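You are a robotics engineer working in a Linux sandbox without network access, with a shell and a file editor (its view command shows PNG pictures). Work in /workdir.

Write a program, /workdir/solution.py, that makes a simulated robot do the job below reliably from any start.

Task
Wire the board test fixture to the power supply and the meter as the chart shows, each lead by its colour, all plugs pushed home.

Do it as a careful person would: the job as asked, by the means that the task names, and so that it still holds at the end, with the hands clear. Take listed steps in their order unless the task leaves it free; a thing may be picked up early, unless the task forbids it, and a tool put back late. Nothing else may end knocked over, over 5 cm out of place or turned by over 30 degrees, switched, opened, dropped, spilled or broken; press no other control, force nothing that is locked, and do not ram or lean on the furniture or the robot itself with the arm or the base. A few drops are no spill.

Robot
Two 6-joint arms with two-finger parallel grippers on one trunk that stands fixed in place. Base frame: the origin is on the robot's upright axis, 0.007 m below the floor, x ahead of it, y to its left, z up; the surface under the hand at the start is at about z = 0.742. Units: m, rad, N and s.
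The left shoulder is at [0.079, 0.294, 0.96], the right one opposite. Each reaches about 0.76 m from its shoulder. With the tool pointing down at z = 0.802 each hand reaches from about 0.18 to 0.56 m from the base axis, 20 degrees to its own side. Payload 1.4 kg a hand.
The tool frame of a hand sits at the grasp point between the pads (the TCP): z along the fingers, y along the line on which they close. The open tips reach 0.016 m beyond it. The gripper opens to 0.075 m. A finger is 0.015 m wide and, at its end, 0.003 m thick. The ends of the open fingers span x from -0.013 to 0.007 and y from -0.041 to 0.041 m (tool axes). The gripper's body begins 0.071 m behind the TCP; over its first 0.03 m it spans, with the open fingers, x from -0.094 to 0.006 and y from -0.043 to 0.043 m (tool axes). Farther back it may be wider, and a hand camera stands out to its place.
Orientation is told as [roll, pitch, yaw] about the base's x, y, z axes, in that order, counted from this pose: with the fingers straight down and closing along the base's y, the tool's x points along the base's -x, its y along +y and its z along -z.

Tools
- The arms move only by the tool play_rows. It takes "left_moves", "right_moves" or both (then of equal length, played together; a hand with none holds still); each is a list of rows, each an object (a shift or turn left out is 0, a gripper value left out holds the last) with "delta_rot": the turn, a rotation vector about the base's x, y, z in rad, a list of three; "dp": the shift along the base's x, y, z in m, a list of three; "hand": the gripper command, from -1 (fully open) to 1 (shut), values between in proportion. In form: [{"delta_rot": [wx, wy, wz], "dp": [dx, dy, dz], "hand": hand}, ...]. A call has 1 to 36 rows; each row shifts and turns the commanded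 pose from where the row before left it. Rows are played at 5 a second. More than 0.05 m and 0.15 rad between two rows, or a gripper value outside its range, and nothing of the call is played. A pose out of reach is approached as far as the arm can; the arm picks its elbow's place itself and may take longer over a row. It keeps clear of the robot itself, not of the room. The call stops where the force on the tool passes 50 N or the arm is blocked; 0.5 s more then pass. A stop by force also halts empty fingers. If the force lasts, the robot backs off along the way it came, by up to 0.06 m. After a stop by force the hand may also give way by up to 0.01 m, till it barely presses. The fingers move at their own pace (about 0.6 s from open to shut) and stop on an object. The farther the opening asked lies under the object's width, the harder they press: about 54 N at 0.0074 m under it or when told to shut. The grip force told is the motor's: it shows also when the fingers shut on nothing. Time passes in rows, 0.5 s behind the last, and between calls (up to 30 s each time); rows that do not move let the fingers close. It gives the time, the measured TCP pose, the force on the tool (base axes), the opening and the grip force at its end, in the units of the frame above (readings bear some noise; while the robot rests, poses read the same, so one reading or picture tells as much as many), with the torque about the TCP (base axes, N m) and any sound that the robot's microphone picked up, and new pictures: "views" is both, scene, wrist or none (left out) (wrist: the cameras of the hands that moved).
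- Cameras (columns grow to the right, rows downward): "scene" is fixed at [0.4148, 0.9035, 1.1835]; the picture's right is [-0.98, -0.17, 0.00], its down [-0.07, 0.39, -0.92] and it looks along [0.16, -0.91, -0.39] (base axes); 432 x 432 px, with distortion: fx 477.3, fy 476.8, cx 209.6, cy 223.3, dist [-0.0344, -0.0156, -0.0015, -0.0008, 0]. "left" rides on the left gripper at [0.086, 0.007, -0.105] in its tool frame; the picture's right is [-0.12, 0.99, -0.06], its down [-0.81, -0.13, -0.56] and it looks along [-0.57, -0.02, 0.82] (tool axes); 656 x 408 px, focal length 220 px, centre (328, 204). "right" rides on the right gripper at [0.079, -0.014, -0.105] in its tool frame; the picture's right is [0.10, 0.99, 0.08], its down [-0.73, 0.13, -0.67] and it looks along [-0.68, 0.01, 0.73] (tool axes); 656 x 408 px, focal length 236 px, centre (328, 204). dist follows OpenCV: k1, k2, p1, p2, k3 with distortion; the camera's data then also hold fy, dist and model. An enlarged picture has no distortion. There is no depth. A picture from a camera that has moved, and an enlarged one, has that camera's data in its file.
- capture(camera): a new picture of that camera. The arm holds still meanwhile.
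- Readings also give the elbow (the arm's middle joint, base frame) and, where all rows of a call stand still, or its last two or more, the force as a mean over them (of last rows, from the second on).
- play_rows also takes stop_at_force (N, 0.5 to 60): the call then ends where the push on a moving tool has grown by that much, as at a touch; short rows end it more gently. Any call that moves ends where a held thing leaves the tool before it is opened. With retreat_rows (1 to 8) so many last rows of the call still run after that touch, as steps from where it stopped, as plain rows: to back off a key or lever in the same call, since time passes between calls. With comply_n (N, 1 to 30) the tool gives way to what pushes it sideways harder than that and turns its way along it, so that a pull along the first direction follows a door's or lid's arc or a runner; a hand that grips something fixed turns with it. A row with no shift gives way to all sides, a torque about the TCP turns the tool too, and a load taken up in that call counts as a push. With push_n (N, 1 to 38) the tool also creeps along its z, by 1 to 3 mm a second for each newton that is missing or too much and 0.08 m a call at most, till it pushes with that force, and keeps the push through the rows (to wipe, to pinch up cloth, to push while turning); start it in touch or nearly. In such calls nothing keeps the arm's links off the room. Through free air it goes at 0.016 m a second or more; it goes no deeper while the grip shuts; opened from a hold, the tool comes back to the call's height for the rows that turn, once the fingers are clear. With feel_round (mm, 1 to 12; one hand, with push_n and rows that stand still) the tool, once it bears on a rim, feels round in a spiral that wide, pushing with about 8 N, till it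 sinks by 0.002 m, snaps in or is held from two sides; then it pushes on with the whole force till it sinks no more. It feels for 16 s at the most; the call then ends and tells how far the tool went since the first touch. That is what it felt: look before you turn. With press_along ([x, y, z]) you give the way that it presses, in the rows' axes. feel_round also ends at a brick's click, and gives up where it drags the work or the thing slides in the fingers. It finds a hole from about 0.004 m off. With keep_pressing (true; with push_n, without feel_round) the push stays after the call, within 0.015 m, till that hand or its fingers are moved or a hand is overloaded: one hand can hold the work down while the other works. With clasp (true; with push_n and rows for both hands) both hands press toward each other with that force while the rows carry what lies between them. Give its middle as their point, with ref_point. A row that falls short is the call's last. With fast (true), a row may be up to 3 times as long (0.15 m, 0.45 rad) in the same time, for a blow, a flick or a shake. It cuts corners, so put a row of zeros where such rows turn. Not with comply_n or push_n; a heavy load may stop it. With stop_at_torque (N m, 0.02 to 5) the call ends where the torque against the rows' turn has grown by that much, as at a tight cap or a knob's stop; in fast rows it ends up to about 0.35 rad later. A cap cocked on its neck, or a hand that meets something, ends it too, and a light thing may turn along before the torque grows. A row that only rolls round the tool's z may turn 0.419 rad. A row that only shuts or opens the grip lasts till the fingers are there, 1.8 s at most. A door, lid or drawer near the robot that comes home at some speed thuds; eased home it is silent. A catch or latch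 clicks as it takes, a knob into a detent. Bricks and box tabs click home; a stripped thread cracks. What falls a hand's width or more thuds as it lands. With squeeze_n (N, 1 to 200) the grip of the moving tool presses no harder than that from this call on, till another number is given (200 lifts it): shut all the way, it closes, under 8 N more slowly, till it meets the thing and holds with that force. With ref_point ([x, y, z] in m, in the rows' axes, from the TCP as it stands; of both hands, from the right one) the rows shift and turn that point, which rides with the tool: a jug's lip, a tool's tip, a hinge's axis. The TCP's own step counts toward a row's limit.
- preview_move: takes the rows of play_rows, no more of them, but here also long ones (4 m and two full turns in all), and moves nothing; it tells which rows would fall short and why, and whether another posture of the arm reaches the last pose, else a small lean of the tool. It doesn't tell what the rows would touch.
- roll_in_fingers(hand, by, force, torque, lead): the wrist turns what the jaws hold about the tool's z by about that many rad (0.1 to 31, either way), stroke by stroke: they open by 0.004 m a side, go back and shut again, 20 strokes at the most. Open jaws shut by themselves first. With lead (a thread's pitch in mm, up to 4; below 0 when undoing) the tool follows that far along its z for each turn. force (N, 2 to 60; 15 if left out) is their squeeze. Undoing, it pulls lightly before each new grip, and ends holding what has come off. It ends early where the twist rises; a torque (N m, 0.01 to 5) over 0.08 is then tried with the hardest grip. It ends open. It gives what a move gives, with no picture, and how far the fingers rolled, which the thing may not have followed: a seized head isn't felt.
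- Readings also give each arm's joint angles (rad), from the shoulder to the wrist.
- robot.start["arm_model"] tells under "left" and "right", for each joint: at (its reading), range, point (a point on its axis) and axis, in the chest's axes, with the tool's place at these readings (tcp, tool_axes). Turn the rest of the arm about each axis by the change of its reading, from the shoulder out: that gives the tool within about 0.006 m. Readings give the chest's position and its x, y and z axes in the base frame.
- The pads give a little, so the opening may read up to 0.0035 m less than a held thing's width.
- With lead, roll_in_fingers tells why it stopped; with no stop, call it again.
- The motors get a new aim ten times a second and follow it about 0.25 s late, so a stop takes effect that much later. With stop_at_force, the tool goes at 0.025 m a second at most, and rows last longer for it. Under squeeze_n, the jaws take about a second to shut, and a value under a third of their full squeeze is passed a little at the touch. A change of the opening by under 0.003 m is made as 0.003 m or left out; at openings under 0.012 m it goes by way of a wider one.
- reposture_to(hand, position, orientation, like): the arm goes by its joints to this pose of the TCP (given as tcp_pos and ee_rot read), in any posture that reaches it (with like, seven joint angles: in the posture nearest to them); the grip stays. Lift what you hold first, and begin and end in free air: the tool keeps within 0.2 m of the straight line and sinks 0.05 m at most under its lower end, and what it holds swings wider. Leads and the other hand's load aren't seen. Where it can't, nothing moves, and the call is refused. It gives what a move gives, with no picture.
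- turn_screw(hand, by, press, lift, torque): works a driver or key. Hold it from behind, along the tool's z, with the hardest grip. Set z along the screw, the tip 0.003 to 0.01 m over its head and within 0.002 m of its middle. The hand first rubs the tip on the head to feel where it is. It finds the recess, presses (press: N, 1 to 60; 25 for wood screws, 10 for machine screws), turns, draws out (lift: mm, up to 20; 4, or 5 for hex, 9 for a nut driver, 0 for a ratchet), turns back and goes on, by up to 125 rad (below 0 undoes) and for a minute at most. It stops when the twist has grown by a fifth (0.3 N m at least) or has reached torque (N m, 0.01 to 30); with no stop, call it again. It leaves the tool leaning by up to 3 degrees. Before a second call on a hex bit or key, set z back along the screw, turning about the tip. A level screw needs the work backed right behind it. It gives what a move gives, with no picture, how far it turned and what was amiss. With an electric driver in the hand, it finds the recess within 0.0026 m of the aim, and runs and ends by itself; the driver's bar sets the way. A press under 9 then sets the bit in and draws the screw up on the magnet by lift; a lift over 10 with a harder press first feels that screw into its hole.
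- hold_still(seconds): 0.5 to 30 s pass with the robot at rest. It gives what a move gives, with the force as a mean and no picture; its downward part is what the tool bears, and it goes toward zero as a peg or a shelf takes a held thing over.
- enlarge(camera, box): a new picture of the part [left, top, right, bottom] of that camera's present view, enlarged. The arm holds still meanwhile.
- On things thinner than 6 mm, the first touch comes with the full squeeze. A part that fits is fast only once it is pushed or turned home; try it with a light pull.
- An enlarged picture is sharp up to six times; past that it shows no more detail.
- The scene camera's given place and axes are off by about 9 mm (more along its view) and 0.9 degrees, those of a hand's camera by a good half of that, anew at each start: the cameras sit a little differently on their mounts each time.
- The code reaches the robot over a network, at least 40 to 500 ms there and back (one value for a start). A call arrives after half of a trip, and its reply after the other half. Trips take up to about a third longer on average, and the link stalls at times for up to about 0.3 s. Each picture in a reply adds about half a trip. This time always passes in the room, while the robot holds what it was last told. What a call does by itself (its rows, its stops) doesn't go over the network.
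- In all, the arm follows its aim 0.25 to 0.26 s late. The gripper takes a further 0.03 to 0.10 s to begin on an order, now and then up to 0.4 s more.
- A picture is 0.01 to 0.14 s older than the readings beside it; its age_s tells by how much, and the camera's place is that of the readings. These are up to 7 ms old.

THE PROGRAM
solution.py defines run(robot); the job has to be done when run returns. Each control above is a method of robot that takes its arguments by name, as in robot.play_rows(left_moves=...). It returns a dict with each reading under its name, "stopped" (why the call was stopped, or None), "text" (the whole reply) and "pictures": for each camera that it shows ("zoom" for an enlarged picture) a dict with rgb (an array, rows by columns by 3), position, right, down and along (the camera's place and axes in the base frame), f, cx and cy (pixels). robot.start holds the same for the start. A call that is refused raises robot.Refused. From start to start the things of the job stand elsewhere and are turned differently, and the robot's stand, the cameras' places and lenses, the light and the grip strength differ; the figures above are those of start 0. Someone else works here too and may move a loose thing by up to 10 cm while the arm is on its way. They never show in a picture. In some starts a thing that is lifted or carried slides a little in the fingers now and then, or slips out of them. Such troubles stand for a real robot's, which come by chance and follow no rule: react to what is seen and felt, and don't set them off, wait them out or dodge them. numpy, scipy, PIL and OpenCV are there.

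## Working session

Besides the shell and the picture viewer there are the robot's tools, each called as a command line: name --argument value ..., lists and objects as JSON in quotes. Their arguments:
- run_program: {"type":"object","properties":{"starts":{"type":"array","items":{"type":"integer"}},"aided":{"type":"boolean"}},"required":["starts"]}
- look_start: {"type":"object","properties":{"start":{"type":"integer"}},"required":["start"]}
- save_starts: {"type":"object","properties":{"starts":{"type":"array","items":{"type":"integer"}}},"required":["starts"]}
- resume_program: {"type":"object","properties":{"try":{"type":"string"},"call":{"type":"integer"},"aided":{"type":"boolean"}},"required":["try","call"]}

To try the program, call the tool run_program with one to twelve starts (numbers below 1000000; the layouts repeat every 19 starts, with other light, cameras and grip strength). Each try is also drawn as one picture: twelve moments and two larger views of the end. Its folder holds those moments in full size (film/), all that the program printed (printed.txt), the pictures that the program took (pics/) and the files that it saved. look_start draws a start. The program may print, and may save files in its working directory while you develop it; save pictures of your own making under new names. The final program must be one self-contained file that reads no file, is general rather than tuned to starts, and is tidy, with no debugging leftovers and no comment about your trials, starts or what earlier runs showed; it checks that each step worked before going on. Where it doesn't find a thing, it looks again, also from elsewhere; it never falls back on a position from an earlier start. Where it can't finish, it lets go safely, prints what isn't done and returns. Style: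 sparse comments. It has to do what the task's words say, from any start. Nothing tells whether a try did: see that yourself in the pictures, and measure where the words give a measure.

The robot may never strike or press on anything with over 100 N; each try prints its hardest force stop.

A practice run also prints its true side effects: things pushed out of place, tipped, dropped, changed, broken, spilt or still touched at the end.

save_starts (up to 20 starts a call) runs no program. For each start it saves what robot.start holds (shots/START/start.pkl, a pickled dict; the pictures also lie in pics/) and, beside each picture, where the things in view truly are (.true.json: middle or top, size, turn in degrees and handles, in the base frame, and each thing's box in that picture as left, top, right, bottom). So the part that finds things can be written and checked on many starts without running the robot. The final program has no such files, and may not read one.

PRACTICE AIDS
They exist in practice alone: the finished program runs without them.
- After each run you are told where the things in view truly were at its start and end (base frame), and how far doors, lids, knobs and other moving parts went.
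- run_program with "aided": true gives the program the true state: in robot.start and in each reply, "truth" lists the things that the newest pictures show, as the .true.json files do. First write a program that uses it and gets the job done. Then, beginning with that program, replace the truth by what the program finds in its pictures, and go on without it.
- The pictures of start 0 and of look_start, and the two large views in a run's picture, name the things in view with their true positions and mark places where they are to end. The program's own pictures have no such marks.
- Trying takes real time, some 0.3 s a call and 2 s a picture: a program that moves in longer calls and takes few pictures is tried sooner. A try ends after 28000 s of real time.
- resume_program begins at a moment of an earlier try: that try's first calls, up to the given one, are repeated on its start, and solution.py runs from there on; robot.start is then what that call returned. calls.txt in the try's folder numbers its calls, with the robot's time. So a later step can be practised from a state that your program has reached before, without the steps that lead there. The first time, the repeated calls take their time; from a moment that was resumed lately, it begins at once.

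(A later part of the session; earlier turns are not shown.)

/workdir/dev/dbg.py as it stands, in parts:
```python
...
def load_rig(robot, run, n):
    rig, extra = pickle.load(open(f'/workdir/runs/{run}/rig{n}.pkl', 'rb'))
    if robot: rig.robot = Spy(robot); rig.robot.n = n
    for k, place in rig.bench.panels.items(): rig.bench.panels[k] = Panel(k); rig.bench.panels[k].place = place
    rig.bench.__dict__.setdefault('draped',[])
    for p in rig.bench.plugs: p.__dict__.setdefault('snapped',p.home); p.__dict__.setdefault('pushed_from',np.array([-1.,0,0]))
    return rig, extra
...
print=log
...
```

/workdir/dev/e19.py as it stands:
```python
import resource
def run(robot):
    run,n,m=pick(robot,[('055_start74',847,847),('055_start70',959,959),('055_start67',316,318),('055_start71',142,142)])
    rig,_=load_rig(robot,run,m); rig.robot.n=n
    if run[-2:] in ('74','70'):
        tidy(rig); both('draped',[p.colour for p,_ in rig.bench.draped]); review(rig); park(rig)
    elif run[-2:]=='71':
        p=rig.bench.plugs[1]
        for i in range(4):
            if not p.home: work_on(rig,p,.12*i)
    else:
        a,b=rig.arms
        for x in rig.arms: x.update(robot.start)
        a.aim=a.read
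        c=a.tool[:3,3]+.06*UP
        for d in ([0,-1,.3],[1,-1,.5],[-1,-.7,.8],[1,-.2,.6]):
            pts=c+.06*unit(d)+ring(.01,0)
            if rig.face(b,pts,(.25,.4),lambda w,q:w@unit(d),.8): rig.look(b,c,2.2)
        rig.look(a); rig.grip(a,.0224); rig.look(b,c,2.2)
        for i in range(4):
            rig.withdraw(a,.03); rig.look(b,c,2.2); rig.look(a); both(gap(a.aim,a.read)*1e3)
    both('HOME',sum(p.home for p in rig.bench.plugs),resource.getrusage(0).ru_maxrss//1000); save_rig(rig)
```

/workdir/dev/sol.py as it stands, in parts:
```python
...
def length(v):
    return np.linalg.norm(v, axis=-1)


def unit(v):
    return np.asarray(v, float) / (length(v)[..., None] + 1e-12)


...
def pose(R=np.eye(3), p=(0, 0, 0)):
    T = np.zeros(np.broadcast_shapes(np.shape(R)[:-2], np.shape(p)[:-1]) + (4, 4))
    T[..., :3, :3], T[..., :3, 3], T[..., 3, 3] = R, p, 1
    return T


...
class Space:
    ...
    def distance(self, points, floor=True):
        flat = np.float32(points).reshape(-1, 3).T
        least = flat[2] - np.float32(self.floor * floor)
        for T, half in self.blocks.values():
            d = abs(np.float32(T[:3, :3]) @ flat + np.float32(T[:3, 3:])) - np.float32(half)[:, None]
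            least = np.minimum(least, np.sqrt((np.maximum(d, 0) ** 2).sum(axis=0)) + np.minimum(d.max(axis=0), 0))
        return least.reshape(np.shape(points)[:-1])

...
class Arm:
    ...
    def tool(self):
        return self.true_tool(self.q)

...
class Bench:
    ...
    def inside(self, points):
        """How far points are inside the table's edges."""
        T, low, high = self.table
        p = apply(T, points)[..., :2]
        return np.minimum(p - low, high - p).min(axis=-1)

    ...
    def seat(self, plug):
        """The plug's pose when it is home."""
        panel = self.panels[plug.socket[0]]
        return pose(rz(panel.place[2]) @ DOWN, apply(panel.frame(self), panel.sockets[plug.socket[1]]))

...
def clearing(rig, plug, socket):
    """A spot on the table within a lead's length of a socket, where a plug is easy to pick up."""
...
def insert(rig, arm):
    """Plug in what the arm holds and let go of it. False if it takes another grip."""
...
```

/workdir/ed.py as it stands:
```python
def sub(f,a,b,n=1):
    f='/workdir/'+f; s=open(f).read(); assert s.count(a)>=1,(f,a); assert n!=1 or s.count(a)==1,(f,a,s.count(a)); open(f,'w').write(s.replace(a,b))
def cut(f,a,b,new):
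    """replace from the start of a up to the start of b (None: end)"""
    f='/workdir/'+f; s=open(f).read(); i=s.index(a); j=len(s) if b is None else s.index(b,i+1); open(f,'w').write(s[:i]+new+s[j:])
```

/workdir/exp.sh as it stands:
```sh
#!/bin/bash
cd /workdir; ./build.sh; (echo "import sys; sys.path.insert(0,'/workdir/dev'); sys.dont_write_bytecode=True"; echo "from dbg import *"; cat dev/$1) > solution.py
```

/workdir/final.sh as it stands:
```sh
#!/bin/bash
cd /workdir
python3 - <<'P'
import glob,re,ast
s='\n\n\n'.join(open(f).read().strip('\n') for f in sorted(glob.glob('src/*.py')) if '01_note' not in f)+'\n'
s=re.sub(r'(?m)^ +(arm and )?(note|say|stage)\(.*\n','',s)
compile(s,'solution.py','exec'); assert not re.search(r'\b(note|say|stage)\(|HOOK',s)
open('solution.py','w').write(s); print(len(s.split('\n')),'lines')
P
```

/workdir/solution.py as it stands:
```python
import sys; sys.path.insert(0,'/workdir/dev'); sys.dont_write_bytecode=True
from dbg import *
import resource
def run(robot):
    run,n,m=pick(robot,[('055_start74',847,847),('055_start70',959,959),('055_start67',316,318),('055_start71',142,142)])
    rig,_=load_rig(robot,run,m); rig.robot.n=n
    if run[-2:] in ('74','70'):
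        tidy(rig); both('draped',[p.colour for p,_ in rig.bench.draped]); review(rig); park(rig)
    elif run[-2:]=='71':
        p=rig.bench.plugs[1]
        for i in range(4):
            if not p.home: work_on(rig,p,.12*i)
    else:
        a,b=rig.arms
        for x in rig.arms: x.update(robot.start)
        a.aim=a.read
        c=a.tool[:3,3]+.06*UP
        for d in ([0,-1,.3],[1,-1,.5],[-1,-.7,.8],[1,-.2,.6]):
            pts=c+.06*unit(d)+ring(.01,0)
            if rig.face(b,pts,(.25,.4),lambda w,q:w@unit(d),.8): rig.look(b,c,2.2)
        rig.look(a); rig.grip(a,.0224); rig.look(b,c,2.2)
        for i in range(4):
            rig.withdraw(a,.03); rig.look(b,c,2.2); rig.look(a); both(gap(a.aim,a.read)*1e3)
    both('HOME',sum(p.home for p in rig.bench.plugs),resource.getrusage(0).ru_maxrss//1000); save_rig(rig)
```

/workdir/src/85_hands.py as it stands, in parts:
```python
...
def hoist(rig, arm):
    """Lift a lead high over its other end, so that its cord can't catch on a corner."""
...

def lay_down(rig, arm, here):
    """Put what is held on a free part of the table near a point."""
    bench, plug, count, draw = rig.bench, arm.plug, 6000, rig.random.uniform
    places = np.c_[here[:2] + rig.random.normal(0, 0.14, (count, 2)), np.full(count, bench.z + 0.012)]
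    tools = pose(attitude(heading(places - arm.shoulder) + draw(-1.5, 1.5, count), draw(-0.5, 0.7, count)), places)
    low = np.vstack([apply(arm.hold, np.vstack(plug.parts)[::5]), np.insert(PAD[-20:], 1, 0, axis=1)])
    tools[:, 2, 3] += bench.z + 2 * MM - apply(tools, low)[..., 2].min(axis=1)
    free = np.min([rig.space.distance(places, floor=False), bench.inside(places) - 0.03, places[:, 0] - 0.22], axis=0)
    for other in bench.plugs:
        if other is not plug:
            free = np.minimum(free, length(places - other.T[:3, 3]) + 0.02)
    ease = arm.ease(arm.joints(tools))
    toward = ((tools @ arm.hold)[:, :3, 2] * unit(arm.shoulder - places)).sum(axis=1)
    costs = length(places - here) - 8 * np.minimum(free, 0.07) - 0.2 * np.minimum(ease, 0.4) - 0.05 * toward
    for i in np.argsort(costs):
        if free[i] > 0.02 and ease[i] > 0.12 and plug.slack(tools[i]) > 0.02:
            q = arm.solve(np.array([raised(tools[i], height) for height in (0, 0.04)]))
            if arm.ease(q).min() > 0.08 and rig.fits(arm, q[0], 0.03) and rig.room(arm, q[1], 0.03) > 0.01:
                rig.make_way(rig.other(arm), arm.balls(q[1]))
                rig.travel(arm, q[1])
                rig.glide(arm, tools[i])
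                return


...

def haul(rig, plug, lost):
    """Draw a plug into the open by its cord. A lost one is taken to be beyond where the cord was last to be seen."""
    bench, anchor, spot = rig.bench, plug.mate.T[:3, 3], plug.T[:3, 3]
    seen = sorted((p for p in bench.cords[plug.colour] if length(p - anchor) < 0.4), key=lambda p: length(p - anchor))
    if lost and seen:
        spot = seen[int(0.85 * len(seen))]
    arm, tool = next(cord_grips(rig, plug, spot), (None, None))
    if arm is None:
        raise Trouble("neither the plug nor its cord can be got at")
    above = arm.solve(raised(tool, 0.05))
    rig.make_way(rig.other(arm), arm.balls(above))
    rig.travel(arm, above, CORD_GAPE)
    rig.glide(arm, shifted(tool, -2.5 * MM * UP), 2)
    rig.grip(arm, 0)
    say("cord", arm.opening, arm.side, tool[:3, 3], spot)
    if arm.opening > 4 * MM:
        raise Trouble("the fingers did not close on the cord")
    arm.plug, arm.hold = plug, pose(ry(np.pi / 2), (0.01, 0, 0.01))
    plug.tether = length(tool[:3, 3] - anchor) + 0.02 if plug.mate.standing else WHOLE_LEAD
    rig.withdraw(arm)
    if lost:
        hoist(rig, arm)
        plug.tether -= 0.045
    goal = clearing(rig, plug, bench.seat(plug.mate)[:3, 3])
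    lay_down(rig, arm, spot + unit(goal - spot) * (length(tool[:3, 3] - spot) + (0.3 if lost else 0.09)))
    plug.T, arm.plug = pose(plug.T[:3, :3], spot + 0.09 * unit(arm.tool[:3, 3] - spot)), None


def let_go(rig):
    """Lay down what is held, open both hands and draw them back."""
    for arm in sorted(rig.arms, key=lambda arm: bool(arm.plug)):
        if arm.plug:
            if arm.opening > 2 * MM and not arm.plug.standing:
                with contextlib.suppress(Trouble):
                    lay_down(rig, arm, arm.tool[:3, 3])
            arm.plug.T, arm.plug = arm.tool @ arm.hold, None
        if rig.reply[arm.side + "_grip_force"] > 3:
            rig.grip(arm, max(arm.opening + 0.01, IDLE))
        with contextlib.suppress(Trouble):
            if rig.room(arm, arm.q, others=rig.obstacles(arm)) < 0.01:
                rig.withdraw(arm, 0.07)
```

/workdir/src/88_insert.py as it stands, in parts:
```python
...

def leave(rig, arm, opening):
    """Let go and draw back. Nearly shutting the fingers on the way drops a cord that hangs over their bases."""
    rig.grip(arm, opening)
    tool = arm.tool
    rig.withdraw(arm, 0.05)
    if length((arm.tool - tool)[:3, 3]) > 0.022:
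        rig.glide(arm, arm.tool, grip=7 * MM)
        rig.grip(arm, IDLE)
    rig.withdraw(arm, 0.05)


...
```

View /workdir/v/a.png

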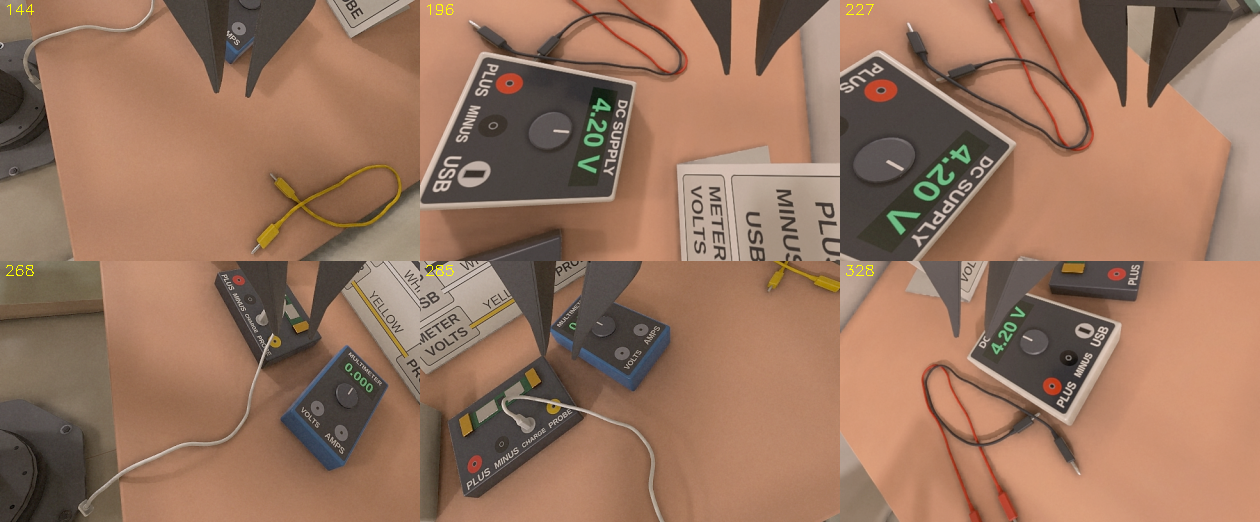

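```bash
cd /workdir; awk '$1>=268 && $1<=286' runs/062_start71/times.txt | cut -c1-130; grep -n "def slack" -A14 src/45_plug.py; grep -n "^LEAD\|WHOLE_LEAD =" src/*.py; cat > /tmp/a.py <<'E'
from dbg import *
for n in (196,227,281,328):
    rig,_=load_rig(None,'062_start71',n); b=rig.bench; p=b.plugs[1]
    c=np.array(b.cords['white']); print(n,len(c), [a.tool[:3,3] for a in rig.arms], p.T[:3,3], p.tether, p.mate.T[:3,3])
    d=rig.space.distance(c,floor=False); print(np.histogram(d,[-1,.01,.02,.03,.04,.06,1])[0]); print(np.round(c[d>.03][:,:2],2).tolist())
print(clearing(rig,p,b.seat(p.mate)[:3,3]), b.inside(np.array([[.35,-.15,.75],[.3,0,.75]])))
E
cd dev; python3 - < /tmp/a.py
```

```text
268 enlarge cpu 0.0 real 0.4 sim 0.0 haul>cord_grips>overlook 
269 play_rows cpu 0.4 real 1.6 sim 3.5 _run_code>haul>travel r 10 [-6  7 16 -6 -9  6]
270 play_rows cpu 0.0 real 2.3 sim 4.3 _run_code>haul>glide r 18 [ 0  4  5 -1  0 -1]
271 play_rows cpu 0.0 real 2.2 sim 1.5 _run_code>haul>grip r 3 [ 1  0  2 -1  2  0]
272 play_rows cpu 0.0 real 4.1 sim 2.2 haul>withdraw>glide r* 7 [  0 -22   2   1  -2   0]
273 play_rows cpu 0.0 real 2.1 sim 1.2 carry>travel>tow r* 2 [  7 -19 -13   8  -2  -1]
274 play_rows cpu 0.0 real 2.0 sim 1.1 carry>travel>tow r* 2 [  6 -14 -16   7  -7  -8]
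275 play_rows cpu 0.0 real 2.7 sim 1.1 carry>travel>tow r* 2 [  5 -10 -21   6  -6  -4]
276 play_rows cpu 0.0 real 1.8 sim 1.0 carry>travel>tow r* 1 [  4 -15 -17   4  -7 -10]
277 play_rows cpu 0.1 real 2.4 sim 1.4 lay_down>travel>tow r* 2 [-6  9  5 -8  1  5]
278 play_rows cpu 0.0 real 2.0 sim 0.9 lay_down>travel>tow r* 1 [-4  8  6 -9  5  8]
279 play_rows cpu 0.0 real 2.9 sim 1.1 lay_down>travel>tow r* 2 [-8 18 -5 -3  1  6]
280 play_rows cpu 0.0 real 1.8 sim 1.0 lay_down>travel>tow r* 1 [-7 11  0 -8  3  4]
281 play_rows cpu 0.0 real 6.7 sim 3.3 haul>lay_down>glide r* 13 [-1  0  0 -5  1  0]
282 play_rows cpu 0.0 real 3.0 sim 1.5 _run_code>let_go>grip r 3 [-3 -2  3 -9  0  0]
283 play_rows cpu 0.0 real 4.5 sim 2.5 let_go>withdraw>glide r 9 [  1 -22  -2   0   0  -5]
284 play_rows cpu 0.1 real 1.4 sim 2.3 overlook>face>travel r 7 [ -6   4   0  -4 -10   5]
285 enlarge cpu 0.0 real 0.5 sim 0.0 _run_code>find>overlook 
286 enlarge cpu 1.4 real 1.0 sim 0.0 find>recognise>close_up 
47:    def slack(self, T):
48-        """How much farther than these poses the plug may go from the lead's other end."""
49-        return self.tether - length(T[..., :3, 3] - self.mate.T[:3, 3])
50-
51-    def purity(self, view, T):
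52-        """The share of the body that the view shows in one colour."""
53-        points = apply(T, BULK * self.size)
54-        colours = view.sample(view.project(points[view.sees(points)] if view.sees(points).any() else points)[None])[0]
55-        d = colours - np.median(colours, axis=0)
56-        return np.mean((length(d - d.mean(axis=1, keepdims=True)) < 0.3) & (abs(d.mean(axis=1)) < 0.45))
57-
58-    def outline(self, view, T):
59-        """Visible points of the outline in the plug's frame, their outward normals in the picture, and their parts."""
60-        points, normals, hulls = [], [], []
61-        for part in self.parts:
src/45_plug.py:7:LEAD, WHOLE_LEAD = 0.29, 0.5
196 58 [array([0.6255, 0.2355, 0.9866]), array([ 0.62  , -0.1722,  1.0211])] [ 0.4844 -0.3353  0.7505] 0.29 [ 0.5153 -0.0227  0.7697]
[ 4  6  6  5  8 29]
[[0.5, -0.47], [0.42, -0.16], [0.41, -0.16], [0.35, -0.15], [0.36, -0.15], [0.36, -0.15], [0.38, -0.15], [0.38, -0.15], [0.46, -0.14], [0.5, -0.47], [0.42, -0.16], [0.41, -0.16], [0.44, -0.16], [0.44, -0.16], [0.39, -0.16], [0.36, -0.15], [0.37, -0.15], [0.47, -0.13], [0.55, -0.4], [0.45, -0.15], [0.36, -0.18], [0.37, -0.18], [0.4, -0.18], [0.38, -0.17], [0.35, -0.17], [0.38, -0.17], [0.41, -0.17], [0.37, -0.17], [0.4, -0.17], [0.39, -0.17], [0.34, -0.17], [0.34, -0.16], [0.44, -0.15], [0.45, -0.15], [0.45, -0.15], [0.51, -0.12], [0.52, -0.12], [0.45, -0.15], [0.46, -0.14], [0.47, -0.1], [0.47, 0.39], [0.45, 0.29]]
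227 50 [array([0.652 , 0.3202, 0.9241]), array([ 0.5426, -0.4044,  0.9583])] [ 0.4844 -0.3353  0.7505] 0.29 [ 0.5153 -0.0227  0.7697]
[12  3  3  2 10 20]
[[0.42, -0.16], [0.44, -0.16], [0.5, -0.47], [0.41, -0.16], [0.42, -0.16], [0.35, -0.16], [0.34, -0.16], [0.4, -0.16], [0.35, -0.16], [0.39, -0.16], [0.37, -0.16], [0.37, -0.16], [0.45, -0.15], [0.46, -0.14], [0.47, -0.13], [0.48, -0.12], [0.44, -0.16], [0.44, -0.16], [0.45, -0.16], [0.45, -0.15], [0.45, -0.15], [0.46, -0.15], [0.47, -0.12], [0.5, -0.47], [0.53, 0.37], [0.53, 0.37], [0.52, 0.38], [0.53, 0.38], [0.52, 0.38], [0.53, 0.38], [0.53, 0.39], [0.45, 0.29]]
281 61 [array([0.3777, 0.4094, 0.8508]), array([ 0.4293, -0.138 ,  0.7594])] [ 0.4574 -0.1288  0.7671] 0.16590699311203516 [ 0.5153 -0.0227  0.7697]
[ 5  6  3  7 15 25]
[[0.5, -0.47], [0.41, -0.16], [0.41, -0.16], [0.35, -0.16], [0.34, -0.16], [0.4, -0.16], [0.36, -0.16], [0.39, -0.16], [0.38, -0.16], [0.38, -0.16], [0.45, -0.15], [0.47, -0.14], [0.47, -0.13], [0.48, -0.12], [0.5, -0.47], [0.46, -0.14], [0.47, -0.14], [0.48, -0.13], [0.48, -0.12], [0.49, -0.12], [0.5, -0.47], [0.42, -0.16], [0.43, -0.16], [0.34, -0.16], [0.41, -0.16], [0.36, -0.16], [0.44, -0.16], [0.38, -0.16], [0.37, -0.16], [0.45, -0.15], [0.46, -0.15], [0.47, -0.14], [0.47, -0.13], [0.48, -0.12], [0.42, -0.17], [0.42, -0.16], [0.41, -0.16], [0.41, -0.16], [0.36, -0.16], [0.36, -0.16], [0.45, -0.16], [0.39, -0.16], [0.38, -0.16], [0.46, -0.15], [0.47, -0.14], [0.47, -0.13], [0.48, -0.11]]
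328 61 [array([0.5116, 0.2405, 0.9791]), array([ 0.4689, -0.1572,  0.8638])] [ 0.4574 -0.1288  0.7671] 0.16590699311203516 [ 0.5153 -0.0227  0.7697]
[19  3  6  3  7 23]
[[0.43, -0.15], [0.44, -0.14], [0.45, -0.14], [0.46, -0.14], [0.42, -0.14], [0.47, -0.13], [0.47, -0.13], [0.48, -0.13], [0.38, -0.12], [0.38, -0.12], [0.49, -0.12], [0.43, -0.15], [0.44, -0.15], [0.45, -0.14], [0.46, -0.14], [0.41, -0.14], [0.41, -0.14], [0.4, -0.13], [0.48, -0.13], [0.36, -0.13], [0.39, -0.13], [0.36, -0.13], [0.39, -0.13], [0.36, -0.12], [0.34, -0.12], [0.49, -0.12], [0.5, -0.47], [0.45, -0.13], [0.45, -0.13], [0.43, -0.13], [0.47, 0.39], [0.42, -0.14], [0.45, -0.14]]
[ 0.4844 -0.3353  0.7505] [ 0.0312 -0.0169]
```

```bash
cd /workdir; cat > /tmp/p.py <<'E'
import sys; sys.path.insert(0,'/workdir')
from ed import *
f='src/85_hands.py'
sub(f,'''def lay_down(rig, arm, here):
    """Put what is held on a free part of the table near a point."""''','''def lay_down(rig, arm, here, tail=0.0):
    """Put what is held on a free part of the table, so that its end, this far along the tool's x, lies near a point."""''')
sub(f,'''    free = np.min([rig.space.distance(places, floor=False), bench.inside(places) - 0.03, places[:, 0] - 0.22], axis=0)
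''','''    ends = places + tail * unit(tools[:, :3, 0] * [1, 1, 0])
    free, spare = (np.min([rig.space.distance(p, floor=False), bench.inside(p) - 0.03, p[:, 0] - 0.22], axis=0)
                   for p in (places, ends))
''')
sub(f,'''    costs = length(places - here) - 8 * np.minimum(free, 0.07) - 0.2 * np.minimum(ease, 0.4) - 0.05 * toward
''','''    costs = length(ends - here) - 4 * np.minimum([free, spare], 0.07).sum(axis=0) - 0.2 * np.minimum(ease, 0.4) - 0.05 * toward
''')
cut(f,'def haul(','    arm, tool = next(cord_grips','''def last_seen(rig, plug):
    """Where a cord that is plugged in at one end was seen farthest from there."""
    marks = np.reshape(rig.bench.cords[plug.colour], (-1, 3))
    marks = marks[rig.space.distance(marks, floor=False) > 0.03]
    if len(marks) < 2:
        return plug.T[:3, 3]
    runs = fcluster(linkage(marks), 0.05, "distance")
    marks = marks[runs == np.argmax(np.bincount(runs))]
    return marks[np.argmax(length(marks - plug.mate.T[:3, 3]))]


def haul(rig, plug, lost):
    """Draw a plug into the open by its cord. A lost one is taken to be beyond where the cord was last to be seen."""
    bench, anchor = rig.bench, plug.mate.T[:3, 3]
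    spot = last_seen(rig, plug) if lost else plug.T[:3, 3]
''')
cut(f,'''    if lost:
        hoist(rig, arm)''','def let_go','''    goal = clearing(rig, plug, bench.seat(plug.mate)[:3, 3])
    if lost:
        tail = 0.15 * np.sign(tool[:3, 0] @ (tool[:3, 3] - anchor))
        hoist(rig, arm)
        lay_down(rig, arm, goal, tail)
        spot = arm.tool[:3, 3] + tail * unit(arm.tool[:3, 0] * [1, 1, 0])
    else:
        lay_down(rig, arm, spot + unit(goal - spot) * (length(tool[:3, 3] - spot) + 0.09))
        spot = spot + 0.09 * unit(arm.tool[:3, 3] - spot)
    plug.T, arm.plug = pose(plug.T[:3, :3], spot), None


''')
E
python3 /tmp/p.py; cat src/00_head.py
```

```text
"""Wire the board test fixture to the power supply and the meter."""
import base64
import contextlib
import itertools
import re
import zlib

import cv2
import numpy as np
from scipy.linalg import block_diag
from scipy.optimize import least_squares, linear_sum_assignment, minimize
from scipy.spatial.transform import Rotation

MM = 0.001
DEG = np.pi / 180
UP = np.array([0.0, 0.0, 1.0])
DOWN = np.diag([-1.0, 1.0, -1.0])
```

```bash
cd /workdir; python3 - <<'E'
import sys; sys.path.insert(0,'/workdir')
from ed import *
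sub('src/00_head.py','from scipy.linalg','from scipy.cluster.hierarchy import fcluster, linkage\nfrom scipy.linalg')
E
./exp.sh e19.py
```

```text
(no output)
```

resume_program --try "055_start71" --call 142

```text
start 71: the program ran to its end; ended at 563 s after 127 calls; force stops 0; side effects: none; picture: runs/063_start71/film.png
truly, at the start (base frame, m): red test lead middle [0.608, 0.339, 0.745]; red plug middle [0.482, 0.375, 0.747], turned 65.0 degrees; red plug middle [0.5, 0.415, 0.747], turned 65.0 degrees; black test lead middle [0.594, 0.307, 0.748]; black plug middle [0.456, 0.284, 0.748], turned 60.0 degrees; black plug middle [0.509, 0.284, 0.748], turned 155.0 degrees; white test lead middle [0.527, -0.316, 0.744]; white plug middle [0.397, -0.28, 0.746], turned 46.0 degrees; white plug middle [0.453, -0.222, 0.746], turned 95.0 degrees; yellow test lead middle [0.638, -0.471, 0.746]; yellow plug middle [0.549, -0.419, 0.747], turned 27.0 degrees; yellow plug middle [0.507, -0.461, 0.748], turned 108.0 degrees; board test fixture middle [0.529, 0.001, 0.76], turned -79.0 degrees; bench meter middle [0.583, -0.169, 0.765], turned -63.0 degrees
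truly, at the end (base frame, m): red test lead middle [0.608, 0.339, 0.745]; red plug middle [0.482, 0.375, 0.747], turned 65.0 degrees; red plug middle [0.5, 0.415, 0.747], turned 65.0 degrees; black test lead middle [0.594, 0.307, 0.748]; black plug middle [0.456, 0.284, 0.748], turned 60.0 degrees; black plug middle [0.509, 0.284, 0.748], turned 155.0 degrees; white test lead middle [0.456, 0.057, 0.786]; white plug middle [0.489, 0.151, 0.804], turned 178.0 degrees; white plug middle [0.506, -0.024, 0.786], turned -172.0 degrees; yellow test lead middle [0.638, -0.471, 0.746]; bench power supply middle [0.535, 0.189, 0.768], turned -92.0 degrees; board test fixture middle [0.529, 0.0, 0.76], turned -79.0 degrees; bench meter middle [0.583, -0.169, 0.765], turned -63.0 degrees; wiring chart middle [0.821, -0.035, 0.871], turned -81.0 degrees
@142 t302 w>sUSB
white lead to supply USB: could not find the plug
@197 t430 w>sUSB
HOME 2 252
```

```bash
cd /workdir; cp -r src src_old7; ./final.sh; python3 lint.py; wc solution.py; grep -n "say(\|note(\|stage(\|open(" solution.py | head; awk 'length>130' solution.py | wc -l; python3 -c "import solution"; du -sh runs; df -h . | tail -1
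```

```text
2859 lines
twice []
unused ['run']
unused methods []
unread attrs set()
hides shadows {'leave'}
look_round unused {'q'}
read_chart unused {'q'}
credit unused {'T', 'plug', 'views'}
recognise unused {'q'}
unmoved unused {'q'}
examine unused {'q'}
edge_views unused {'q'}
long []
  2858  18491 151662 solution.py
0
16G	runs
/dev/vda        252G   18G   64G  23% /
```

```bash
cd /workdir; sed -i 's/def leave(rig/def release(rig/; s/        leave(rig, arm/        release(rig, arm/' src/88_insert.py; ./final.sh; python3 lint.py | head -7; cp solution.py /workdir/dev/final_a.py.txt
```

```text
2859 lines
twice []
unused ['run']
unused methods []
unread attrs set()
look_round unused {'q'}
read_chart unused {'q'}
credit unused {'plug', 'T', 'views'}
```

run_program --starts '[95,96,97,98,99,100,101,102,103,104]'

```text
start 95: the program ran to its end; ended at 2284 s after 1281 calls; force stops 0; side effects: none; picture: runs/064_start95/film.png
truly, at the start (base frame, m): red test lead middle [0.563, 0.361, 0.746]; red plug middle [0.449, 0.423, 0.748], turned 47.0 degrees; red plug middle [0.47, 0.46, 0.747], turned 56.0 degrees; black test lead middle [0.557, 0.378, 0.745]; black plug middle [0.449, 0.302, 0.747], turned 111.0 degrees; black plug middle [0.43, 0.343, 0.747], turned 114.0 degrees; white test lead middle [0.587, -0.202, 0.76]; white plug middle [0.505, -0.279, 0.746], turned 153.0 degrees; white plug middle [0.488, -0.271, 0.749], turned 144.0 degrees; yellow test lead middle [0.566, -0.322, 0.745]; yellow plug middle [0.497, -0.435, 0.747], turned 130.0 degrees; yellow plug middle [0.473, -0.411, 0.747], turned 154.0 degrees; bench meter middle [0.517, -0.15, 0.765], turned -102.0 degrees; board test fixture middle [0.526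, 0.023, 0.761], turned -93.0 degrees; bench power supply middle [0.573, 0.218, 0.769], turned -86.0 degrees
truly, at the end (base frame, m): red test lead middle [0.585, 0.163, 0.84]; red plug middle [0.5, 0.086, 0.785], turned 160.0 degrees; red plug middle [0.514, 0.26, 0.804], turned 170.0 degrees; black test lead middle [0.481, 0.147, 0.801]; black plug middle [0.517, 0.22, 0.804], turned -4.0 degrees; black plug middle [0.497, 0.045, 0.784], turned -21.0 degrees; white test lead middle [0.476, 0.091, 0.804]; white plug middle [0.52, 0.179, 0.806], turned -177.0 degrees; white plug middle [0.495, 0.004, 0.788], turned 180.0 degrees; yellow test lead middle [0.406, -0.097, 0.788]; yellow plug middle [0.466, -0.126, 0.796], turned -120.0 degrees; bench meter middle [0.506, -0.162, 0.765], turned -107.0 degrees; board test fixture middle [0.525, 0.023, 0.761], turned -93.0 degrees; bench power supply middle [0.564, 0.223, 0.769], turned -86.0 degrees
white lead to supply USB: could not line the plug up
white lead to supply USB: the fingers did not close on the plug
red lead to fixture PLUS: the plug did not go in
red lead to fixture PLUS: the plug is not to be seen where it was
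All plugs are home.

start 96: the program ran to its end; ended at 1671 s after 955 calls; force stops 0; side effects: none; picture: runs/064_start96/film.png
truly, at the start (base frame, m): red test lead middle [0.644, 0.334, 0.733]; red plug middle [0.5, 0.318, 0.735], turned 107.0 degrees; red plug middle [0.542, 0.319, 0.734], turned 117.0 degrees; black test lead middle [0.507, 0.239, 0.731]; black plug middle [0.376, 0.256, 0.734], turned 73.0 degrees; black plug middle [0.389, 0.298, 0.734], turned 73.0 degrees; white test lead middle [0.392, -0.302, 0.731]; white plug middle [0.28, -0.309, 0.733], turned 111.0 degrees; white plug middle [0.265, -0.267, 0.732], turned 111.0 degrees; yellow test lead middle [0.411, -0.424, 0.731]; yellow plug middle [0.267, -0.43, 0.734], turned 65.0 degrees; yellow plug middle [0.316, -0.329, 0.734], turned 66.0 degrees; bench power supply middle [0.39, 0.12, 0.755], turned -88.0 degrees; board test fixture middle [0.349, -0.057, 0.746], turned -96.0 degrees; bench meter middle [0.412, -0.238, 0.751], turned -100.0 degrees; wiring chart middle [0.652, -0.097, 0.86], turned -88.0 degrees
truly, at the end (base frame, m): red test lead middle [0.266, 0.071, 0.779]; red plug middle [0.344, 0.157, 0.788], turned -60.0 degrees; red plug middle [0.327, 0.004, 0.769], turned -137.0 degrees; black test lead middle [0.283, 0.046, 0.779]; black plug middle [0.323, -0.035, 0.769], turned 41.0 degrees; black plug middle [0.345, 0.118, 0.788], turned -19.0 degrees; white test lead middle [0.374, 0.009, 0.786]; white plug middle [0.347, 0.078, 0.79], turned 1.0 degrees; white plug middle [0.319, -0.074, 0.773], turned 177.0 degrees; yellow test lead middle [0.308, -0.175, 0.786]; yellow plug middle [0.37, -0.209, 0.781], turned 98.0 degrees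; yellow plug middle [0.315, -0.113, 0.769], turned 122.0 degrees; bench power supply middle [0.39, 0.12, 0.755], turned -88.0 degrees; board test fixture middle [0.349, -0.057, 0.746], turned -96.0 degrees; bench meter middle [0.412, -0.238, 0.751], turned -100.0 degrees; wiring chart middle [0.652, -0.097, 0.86], turned -88.0 degrees
All plugs are home.

start 97: the program ran to its end; ended at 2134 s after 1153 calls; force stops 0; side effects: none; picture: runs/064_start97/film.png
truly, at the start (base frame, m): red test lead middle [0.397, 0.287, 0.729]; red plug middle [0.31, 0.222, 0.732], turned 86.0 degrees; red plug middle [0.245, 0.278, 0.732], turned 97.0 degrees; black test lead middle [0.369, 0.161, 0.766]; black plug middle [0.256, 0.136, 0.732], turned 77.0 degrees; black plug middle [0.258, 0.202, 0.732], turned 84.0 degrees; white test lead middle [0.597, -0.275, 0.729]; white plug middle [0.479, -0.283, 0.731], turned 63.0 degrees; white plug middle [0.469, -0.224, 0.731], turned 102.0 degrees; yellow test lead middle [0.458, -0.434, 0.73]; yellow plug middle [0.342, -0.44, 0.732], turned 114.0 degrees; yellow plug middle [0.329, -0.461, 0.732], turned 84.0 degrees; bench power supply middle [0.397, 0.119, 0.754], turned -88.0 degrees; bench meter middle [0.318, -0.261, 0.75], turned -101.0 degrees; board test fixture middle [0.365, -0.07, 0.745], turned -84.0 degrees; wiring chart middle [0.647, -0.037, 0.85], turned -91.0 degrees
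truly, at the end (base frame, m): red test lead middle [0.291, 0.093, 0.778]; red plug middle [0.35, 0.158, 0.788], turned -49.0 degrees; red plug middle [0.33, -0.012, 0.769], turned -120.0 degrees; black test lead middle [0.314, 0.031, 0.774]; black plug middle [0.334, -0.053, 0.769], turned 60.0 degrees; black plug middle [0.351, 0.118, 0.788], turned -40.0 degrees; white test lead middle [0.335, 0.032, 0.788]; white plug middle [0.352, 0.077, 0.791], turned 3.0 degrees; white plug middle [0.338, -0.093, 0.773], turned 8.0 degrees; yellow test lead middle [0.368, -0.207, 0.797]; yellow plug middle [0.342, -0.134, 0.769], turned -165.0 degrees; yellow plug middle [0.274, -0.23, 0.781], turned 31.0 degrees; bench power supply middle [0.397, 0.119, 0.754], turned -88.0 degrees; bench meter middle [0.318, -0.261, 0.75], turned -101.0 degrees; board test fixture middle [0.365, -0.07, 0.745], turned -84.0 degrees; wiring chart middle [0.647, -0.037, 0.85], turned -91.0 degrees
black lead to supply MINUS: could not find the plug
black lead to supply MINUS: could not find the plug
black lead to supply MINUS: could not find the plug
All plugs are home.

start 98: the program ran to its end; ended at 2794 s after 1457 calls; force stops 0; side effects: none; picture: runs/064_start98/film.png
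truly, at the start (base frame, m): red test lead middle [0.5, 0.349, 0.743]; red plug middle [0.377, 0.301, 0.746], turned 69.0 degrees; red plug middle [0.393, 0.342, 0.746], turned 69.0 degrees; black test lead middle [0.686, 0.318, 0.743]; black plug middle [0.527, 0.28, 0.746], turned 85.0 degrees; black plug middle [0.601, 0.338, 0.746], turned 114.0 degrees; white test lead middle [0.464, -0.246, 0.765]; white plug middle [0.371, -0.329, 0.745], turned 119.0 degrees; white plug middle [0.351, -0.29, 0.744], turned 119.0 degrees; yellow test lead middle [0.568, -0.317, 0.743]; yellow plug middle [0.499, -0.437, 0.746], turned 158.0 degrees; yellow plug middle [0.443, -0.361, 0.746], turned 127.0 degrees; bench meter middle [0.537, -0.18, 0.763], turned -83.0 degrees; bench power supply middle [0.543, 0.182, 0.767], turned -88.0 degrees; board test fixture middle [0.513, -0.011, 0.759], turned -97.0 degrees
truly, at the end (base frame, m): red test lead middle [0.532, 0.151, 0.82]; red plug middle [0.492, 0.052, 0.782], turned 165.0 degrees; red plug middle [0.496, 0.221, 0.801], turned -13.0 degrees; black test lead middle [0.494, 0.151, 0.815]; black plug middle [0.497, 0.181, 0.801], turned -8.0 degrees; black plug middle [0.487, 0.012, 0.782], turned 55.0 degrees; white test lead middle [0.503, 0.032, 0.792]; white plug middle [0.498, 0.141, 0.803], turned -177.0 degrees; white plug middle [0.483, -0.027, 0.786], turned 170.0 degrees; yellow test lead middle [0.424, -0.153, 0.792]; yellow plug middle [0.477, -0.067, 0.782], turned 77.0 degrees; yellow plug middle [0.487, -0.164, 0.793], turned -105.0 degrees; bench power supply middle [0.543, 0.182, 0.767], turned -88.0 degrees; bench meter middle [0.537, -0.18, 0.763], turned -83.0 degrees; board test fixture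 middle [0.513, -0.011, 0.759], turned -97.0 degrees
black lead to supply MINUS: the plug did not go in
black lead to supply MINUS: could not find the plug
black lead to supply MINUS: could not find the plug
black lead to supply MINUS: could not find the plug
black lead to fixture MINUS: could not find the plug
black lead to fixture MINUS: could not find the plug
black lead to fixture MINUS: could not find the plug
black lead to fixture MINUS: could not find the plug
black lead to supply MINUS: out of the right arm's reach
All plugs are home.

start 99: the program ran to its end; ended at 1582 s after 805 calls; force stops 0; side effects: none; picture: runs/064_start99/film.png
truly, at the start (base frame, m): red test lead middle [0.363, 0.465, 0.739]; red plug middle [0.224, 0.433, 0.74], turned 91.0 degrees; red plug middle [0.289, 0.452, 0.739], turned 69.0 degrees; black test lead middle [0.512, 0.34, 0.738]; black plug middle [0.377, 0.39, 0.739], turned 89.0 degrees; black plug middle [0.413, 0.377, 0.739], turned 77.0 degrees; white test lead middle [0.41, -0.276, 0.739]; white plug middle [0.281, -0.284, 0.738], turned 83.0 degrees; white plug middle [0.287, -0.24, 0.738], turned 83.0 degrees; yellow test lead middle [0.545, -0.327, 0.737]; yellow plug middle [0.418, -0.333, 0.739], turned 90.0 degrees; yellow plug middle [0.412, -0.31, 0.739], turned 96.0 degrees; bench power supply middle [0.398, 0.208, 0.761], turned -99.0 degrees; bench meter middle [0.358, -0.146, 0.757], turned -99.0 degrees; board test fixture middle [0.334, 0.027, 0.752], turned -95.0 degrees; wiring chart middle [0.642, 0.02, 0.871], turned -83.0 degrees
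truly, at the end (base frame, m): red test lead middle [0.348, 0.2, 0.815]; red plug middle [0.359, 0.255, 0.796], turned -59.0 degrees; red plug middle [0.31, 0.091, 0.776], turned -121.0 degrees; black test lead middle [0.363, 0.142, 0.805]; black plug middle [0.307, 0.05, 0.776], turned 146.0 degrees; black plug middle [0.352, 0.215, 0.796], turned -53.0 degrees; white test lead middle [0.256, 0.111, 0.789]; white plug middle [0.346, 0.175, 0.798], turned -8.0 degrees; white plug middle [0.303, 0.01, 0.78], turned 177.0 degrees; yellow test lead middle [0.238, -0.068, 0.783]; yellow plug middle [0.299, -0.031, 0.776], turned -136.0 degrees; yellow plug middle [0.314, -0.116, 0.788], turned 158.0 degrees; bench meter middle [0.358, -0.146, 0.757], turned -99.0 degrees; bench power supply middle [0.398, 0.208, 0.761], turned -99.0 degrees; board test fixture middle [0.334, 0.027, 0.752], turned -95.0 degrees; wiring chart middle [0.642, 0.02, 0.871], turned -83.0 degrees
black lead to supply MINUS: the fingers did not close on the plug
All plugs are home.

start 100: the program ran to its end; ended at 3042 s after 1541 calls; force stops 1, the hardest at 50 N; side effects: none; picture: runs/064_start100/film.png
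truly, at the start (base frame, m): red test lead middle [0.537, 0.452, 0.73]; red plug middle [0.444, 0.411, 0.733], turned 51.0 degrees; red plug middle [0.393, 0.448, 0.733], turned 102.0 degrees; black test lead middle [0.523, 0.316, 0.73]; black plug middle [0.394, 0.293, 0.733], turned 81.0 degrees; black plug middle [0.392, 0.348, 0.733], turned 80.0 degrees; white test lead middle [0.352, -0.337, 0.73]; white plug middle [0.217, -0.291, 0.732], turned 55.0 degrees; white plug middle [0.31, -0.209, 0.732], turned 59.0 degrees; yellow test lead middle [0.59, -0.233, 0.73]; yellow plug middle [0.493, -0.32, 0.733], turned 128.0 degrees; yellow plug middle [0.455, -0.239, 0.733], turned 137.0 degrees; bench power supply middle [0.351, 0.189, 0.755], turned -95.0 degrees; board test fixture middle [0.321, 0.009, 0.746], turned -92.0 degrees; bench meter middle [0.335, -0.142, 0.751], turned -94.0 degrees; wiring chart middle [0.603, 0.047, 0.869], turned -98.0 degrees
truly, at the end (base frame, m): red test lead middle [0.366, 0.156, 0.794]; red plug middle [0.294, 0.07, 0.769], turned -141.0 degrees; red plug middle [0.309, 0.233, 0.789], turned -66.0 degrees; black test lead middle [0.294, 0.122, 0.81]; black plug middle [0.305, 0.193, 0.789], turned -42.0 degrees; black plug middle [0.292, 0.03, 0.769], turned 150.0 degrees; white test lead middle [0.302, 0.034, 0.785]; white plug middle [0.302, 0.153, 0.791], turned -6.0 degrees; white plug middle [0.292, -0.01, 0.773], turned 175.0 degrees; yellow test lead middle [0.251, -0.113, 0.78]; yellow plug middle [0.289, -0.05, 0.769], turned -108.0 degrees; yellow plug middle [0.288, -0.117, 0.781], turned -66.0 degrees; bench power supply middle [0.351, 0.189, 0.755], turned -95.0 degrees; board test fixture middle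 [0.32, 0.009, 0.746], turned -92.0 degrees; bench meter middle [0.335, -0.142, 0.751], turned -94.0 degrees; wiring chart middle [0.603, 0.047, 0.869], turned -98.0 degrees
black lead to fixture MINUS: the plug did not go in
All plugs are home.

start 101: the program ran to its end; ended at 1493 s after 813 calls; force stops 2, the hardest at 50 N; side effects: none; picture: runs/064_start101/film.png
truly, at the start (base frame, m): red test lead middle [0.368, 0.333, 0.729]; red plug middle [0.237, 0.325, 0.732], turned 95.0 degrees; red plug middle [0.239, 0.348, 0.732], turned 88.0 degrees; black test lead middle [0.345, 0.228, 0.729]; black plug middle [0.213, 0.267, 0.732], turned 30.0 degrees; black plug middle [0.246, 0.251, 0.732], turned 60.0 degrees; white test lead middle [0.349, -0.354, 0.731]; white plug middle [0.201, -0.382, 0.731], turned 121.0 degrees; white plug middle [0.265, -0.319, 0.731], turned 116.0 degrees; yellow test lead middle [0.426, -0.405, 0.73]; yellow plug middle [0.276, -0.385, 0.732], turned 30.0 degrees; yellow plug middle [0.373, -0.338, 0.732], turned 72.0 degrees; bench meter middle [0.364, -0.208, 0.75], turned -82.0 degrees; board test fixture middle [0.339, -0.053, 0.745], turned -88.0 degrees; bench power supply middle [0.379, 0.128, 0.754], turned -91.0 degrees; wiring chart middle [0.668, 0.008, 0.866], turned -85.0 degrees
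truly, at the end (base frame, m): red test lead middle [0.326, 0.079, 0.808]; red plug middle [0.308, 0.007, 0.769], turned -48.0 degrees; red plug middle [0.333, 0.169, 0.788], turned -60.0 degrees; black test lead middle [0.262, 0.053, 0.777]; black plug middle [0.31, -0.034, 0.769], turned -148.0 degrees; black plug middle [0.332, 0.129, 0.788], turned 32.0 degrees; white test lead middle [0.314, 0.032, 0.785]; white plug middle [0.331, 0.088, 0.791], turned 180.0 degrees; white plug middle [0.311, -0.074, 0.772], turned -175.0 degrees; yellow test lead middle [0.386, -0.115, 0.784]; yellow plug middle [0.312, -0.193, 0.78], turned 50.0 degrees; yellow plug middle [0.313, -0.115, 0.769], turned 135.0 degrees; bench meter middle [0.364, -0.208, 0.75], turned -82.0 degrees; board test fixture middle [0.339, -0.053, 0.745], turned -88.0 degrees; bench power supply middle [0.379, 0.128, 0.754], turned -91.0 degrees; wiring chart middle [0.668, 0.008, 0.866], turned -85.0 degrees
white lead to supply USB: the fingers did not close on the plug
white lead to supply USB: the right arm was stopped
All plugs are home.

start 102: the program ran to its end; ended at 1536 s after 851 calls; force stops 0; side effects: none; picture: runs/064_start102/film.png
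truly, at the start (base frame, m): red test lead middle [0.377, 0.402, 0.731]; red plug middle [0.303, 0.292, 0.734], turned 111.0 degrees; red plug middle [0.249, 0.352, 0.734], turned 142.0 degrees; black test lead middle [0.582, 0.421, 0.731]; black plug middle [0.469, 0.335, 0.734], turned 101.0 degrees; black plug middle [0.485, 0.38, 0.734], turned 154.0 degrees; white test lead middle [0.579, -0.332, 0.731]; white plug middle [0.432, -0.347, 0.733], turned 86.0 degrees; white plug middle [0.482, -0.25, 0.733], turned 64.0 degrees; yellow test lead middle [0.564, -0.372, 0.733]; yellow plug middle [0.473, -0.405, 0.734], turned 71.0 degrees; yellow plug middle [0.424, -0.372, 0.734], turned 50.0 degrees; bench meter middle [0.377, -0.167, 0.752], turned -102.0 degrees; bench power supply middle [0.432, 0.206, 0.756], turned -95.0 degrees; board test fixture middle [0.373, 0.007, 0.747], turned -94.0 degrees; wiring chart middle [0.675, 0.027, 0.866], turned -103.0 degrees
truly, at the end (base frame, m): red test lead middle [0.365, 0.165, 0.819]; red plug middle [0.389, 0.251, 0.791], turned -13.0 degrees; red plug middle [0.348, 0.07, 0.771], turned -30.0 degrees; black test lead middle [0.409, 0.112, 0.785]; black plug middle [0.385, 0.21, 0.791], turned -38.0 degrees; black plug middle [0.345, 0.029, 0.771], turned -21.0 degrees; white test lead middle [0.326, 0.067, 0.78]; white plug middle [0.382, 0.169, 0.793], turned -5.0 degrees; white plug middle [0.343, -0.011, 0.775], turned 174.0 degrees; yellow test lead middle [0.271, -0.085, 0.777]; yellow plug middle [0.334, -0.134, 0.783], turned -43.0 degrees; yellow plug middle [0.34, -0.053, 0.771], turned -140.0 degrees; bench meter middle [0.377, -0.167, 0.752], turned -102.0 degrees; bench power supply middle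 [0.432, 0.206, 0.756], turned -95.0 degrees; board test fixture middle [0.373, 0.007, 0.747], turned -94.0 degrees; wiring chart middle [0.675, 0.027, 0.866], turned -103.0 degrees
All plugs are home.

start 103: the program ran to its end; ended at 1850 s after 943 calls; force stops 0; side effects: none; picture: runs/064_start103/film.png
truly, at the start (base frame, m): red test lead middle [0.454, 0.361, 0.737]; red plug middle [0.334, 0.277, 0.737], turned 99.0 degrees; red plug middle [0.336, 0.354, 0.737], turned 119.0 degrees; black test lead middle [0.543, 0.417, 0.735]; black plug middle [0.458, 0.403, 0.737], turned 109.0 degrees; black plug middle [0.391, 0.415, 0.737], turned 87.0 degrees; white test lead middle [0.597, -0.339, 0.734]; white plug middle [0.466, -0.319, 0.736], turned 79.0 degrees; white plug middle [0.484, -0.283, 0.736], turned 77.0 degrees; yellow test lead middle [0.633, -0.383, 0.737]; yellow plug middle [0.492, -0.368, 0.737], turned 89.0 degrees; yellow plug middle [0.525, -0.402, 0.737], turned 92.0 degrees; bench power supply middle [0.5, 0.201, 0.759], turned -79.0 degrees; board test fixture middle [0.489, 0.013, 0.75], turned -72.0 degrees; bench meter middle [0.546, -0.149, 0.755], turned -85.0 degrees
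truly, at the end (base frame, m): red test lead middle [0.387, 0.153, 0.776]; red plug middle [0.448, 0.232, 0.792], turned -3.0 degrees; red plug middle [0.444, 0.061, 0.773], turned 69.0 degrees; black test lead middle [0.404, 0.101, 0.776]; black plug middle [0.455, 0.192, 0.793], turned -19.0 degrees; black plug middle [0.456, 0.023, 0.773], turned -103.0 degrees; white test lead middle [0.506, 0.062, 0.779]; white plug middle [0.464, 0.153, 0.795], turned -169.0 degrees; white plug middle [0.468, -0.015, 0.777], turned -160.0 degrees; yellow test lead middle [0.429, -0.145, 0.78]; yellow plug middle [0.48, -0.053, 0.774], turned -156.0 degrees; yellow plug middle [0.497, -0.132, 0.785], turned 176.0 degrees; bench power supply middle [0.5, 0.202, 0.759], turned -79.0 degrees; board test fixture middle [0.489, 0.013, 0.75], turned -72.0 degrees; bench meter middle [0.546, -0.149, 0.755], turned -85.0 degrees
black lead to supply MINUS: the fingers did not close on the plug
All plugs are home.

start 104: the program ran to its end; ended at 1669 s after 852 calls; force stops 0; side effects: none; picture: runs/064_start104/film.png
truly, at the start (base frame, m): red test lead middle [0.519, 0.383, 0.742]; red plug middle [0.394, 0.343, 0.745], turned 94.0 degrees; red plug middle [0.39, 0.385, 0.745], turned 117.0 degrees; black test lead middle [0.51, 0.293, 0.743]; black plug middle [0.428, 0.195, 0.745], turned 136.0 degrees; black plug middle [0.41, 0.214, 0.745], turned 122.0 degrees; white test lead middle [0.687, -0.307, 0.742]; white plug middle [0.544, -0.296, 0.744], turned 83.0 degrees; white plug middle [0.588, -0.284, 0.743], turned 107.0 degrees; yellow test lead middle [0.454, -0.364, 0.742]; yellow plug middle [0.327, -0.361, 0.745], turned 96.0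 degrees; yellow plug middle [0.327, -0.329, 0.745], turned 89.0 degrees; board test fixture middle [0.494, -0.018, 0.757], turned -92.0 degrees; bench meter middle [0.574, -0.181, 0.762], turned -96.0 degrees; bench power supply middle [0.558, 0.178, 0.766], turned -104.0 degrees
truly, at the end (base frame, m): red test lead middle [0.459, 0.141, 0.79]; red plug middle [0.523, 0.227, 0.8], turned 10.0 degrees; red plug middle [0.467, 0.043, 0.781], turned -32.0 degrees; black test lead middle [0.506, 0.092, 0.805]; black plug middle [0.466, 0.003, 0.781], turned -116.0 degrees; black plug middle [0.514, 0.189, 0.8], turned 83.0 degrees; white test lead middle [0.451, 0.078, 0.79]; white plug middle [0.504, 0.15, 0.802], turned 165.0 degrees; white plug middle [0.465, -0.037, 0.784], turned 175.0 degrees; yellow test lead middle [0.52, -0.163, 0.79]; yellow plug middle [0.532, -0.153, 0.792], turned 104.0 degrees; yellow plug middle [0.463, -0.077, 0.781], turned -165.0 degrees; board test fixture middle [0.494, -0.018, 0.757], turned -92.0 degrees; bench meter middle [0.577, -0.181, 0.762], turned -98.0 degrees; bench power supply middle [0.558, 0.178, 0.766], turned -104.0 degrees
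All plugs are home.
```

```bash
cd /workdir; cmp solution.py dev/final_a.py.txt && echo same; cat pics.py; python3 - <<'E'
import glob,cv2,numpy as np
fs=sorted(glob.glob('runs/064_start95/pics/*.png'),key=lambda f:int(f.split('/')[-1].split('_')[0]))[-18:]
ims=[cv2.resize(cv2.imread(f),(212,132),interpolation=cv2.INTER_AREA) for f in fs]
big=[cv2.resize(cv2.imread(f),(424,264),interpolation=cv2.INTER_AREA) for f in fs[3:6]]
cv2.imwrite('v/a.png',np.vstack([np.hstack(ims[i:i+6]) for i in range(0,18,6)]+[np.hstack(big)]))
E
```

```text
same
#!/usr/bin/env python3
# pics.py run from to [cols scale step]
import sys,glob,cv2,numpy as np
run=sys.argv[1]; rng=[tuple(map(int,x.split('-'))) for x in sys.argv[2].split(',')]; cols=int(sys.argv[3]) if len(sys.argv)>3 else 4; sc=float(sys.argv[4]) if len(sys.argv)>4 else .5
calls=[l.split() for l in open(f'/workdir/runs/{run}/calls.txt') if l[:1].isdigit()]
pc=[int(c[0]) for c in calls if c[3] in('enlarge','capture')]
fs=sorted([f for f in glob.glob(f'/workdir/runs/{run}/pics/*.png') if '/000_' not in f],key=lambda f:int(f.split('/')[-1].split('_')[0]))
pc=pc[-len(fs):]; fs=fs[-len(pc):]
ims=[]
for c,f in zip(pc,fs):
    if any(r[0]<=c<=r[-1] for r in rng):
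        im=cv2.resize(cv2.imread(f)[::-1,::-1],None,fx=sc,fy=sc,interpolation=cv2.INTER_AREA); im=np.uint8((im/255.)**.7*255); cv2.putText(im,str(c),(4,14),0,.5,(0,255,255)); ims.append(im)
H=max(i.shape[0] for i in ims);W=max(i.shape[1] for i in ims)
ims=[cv2.copyMakeBorder(i,0,H-i.shape[0],0,W-i.shape[1],0) for i in ims]
while len(ims)%cols: ims.append(ims[0]*0)
cv2.imwrite('/workdir/v/a.png',np.vstack([np.hstack(ims[i:i+cols]) for i in range(0,len(ims),cols)])); print(len(ims))
```

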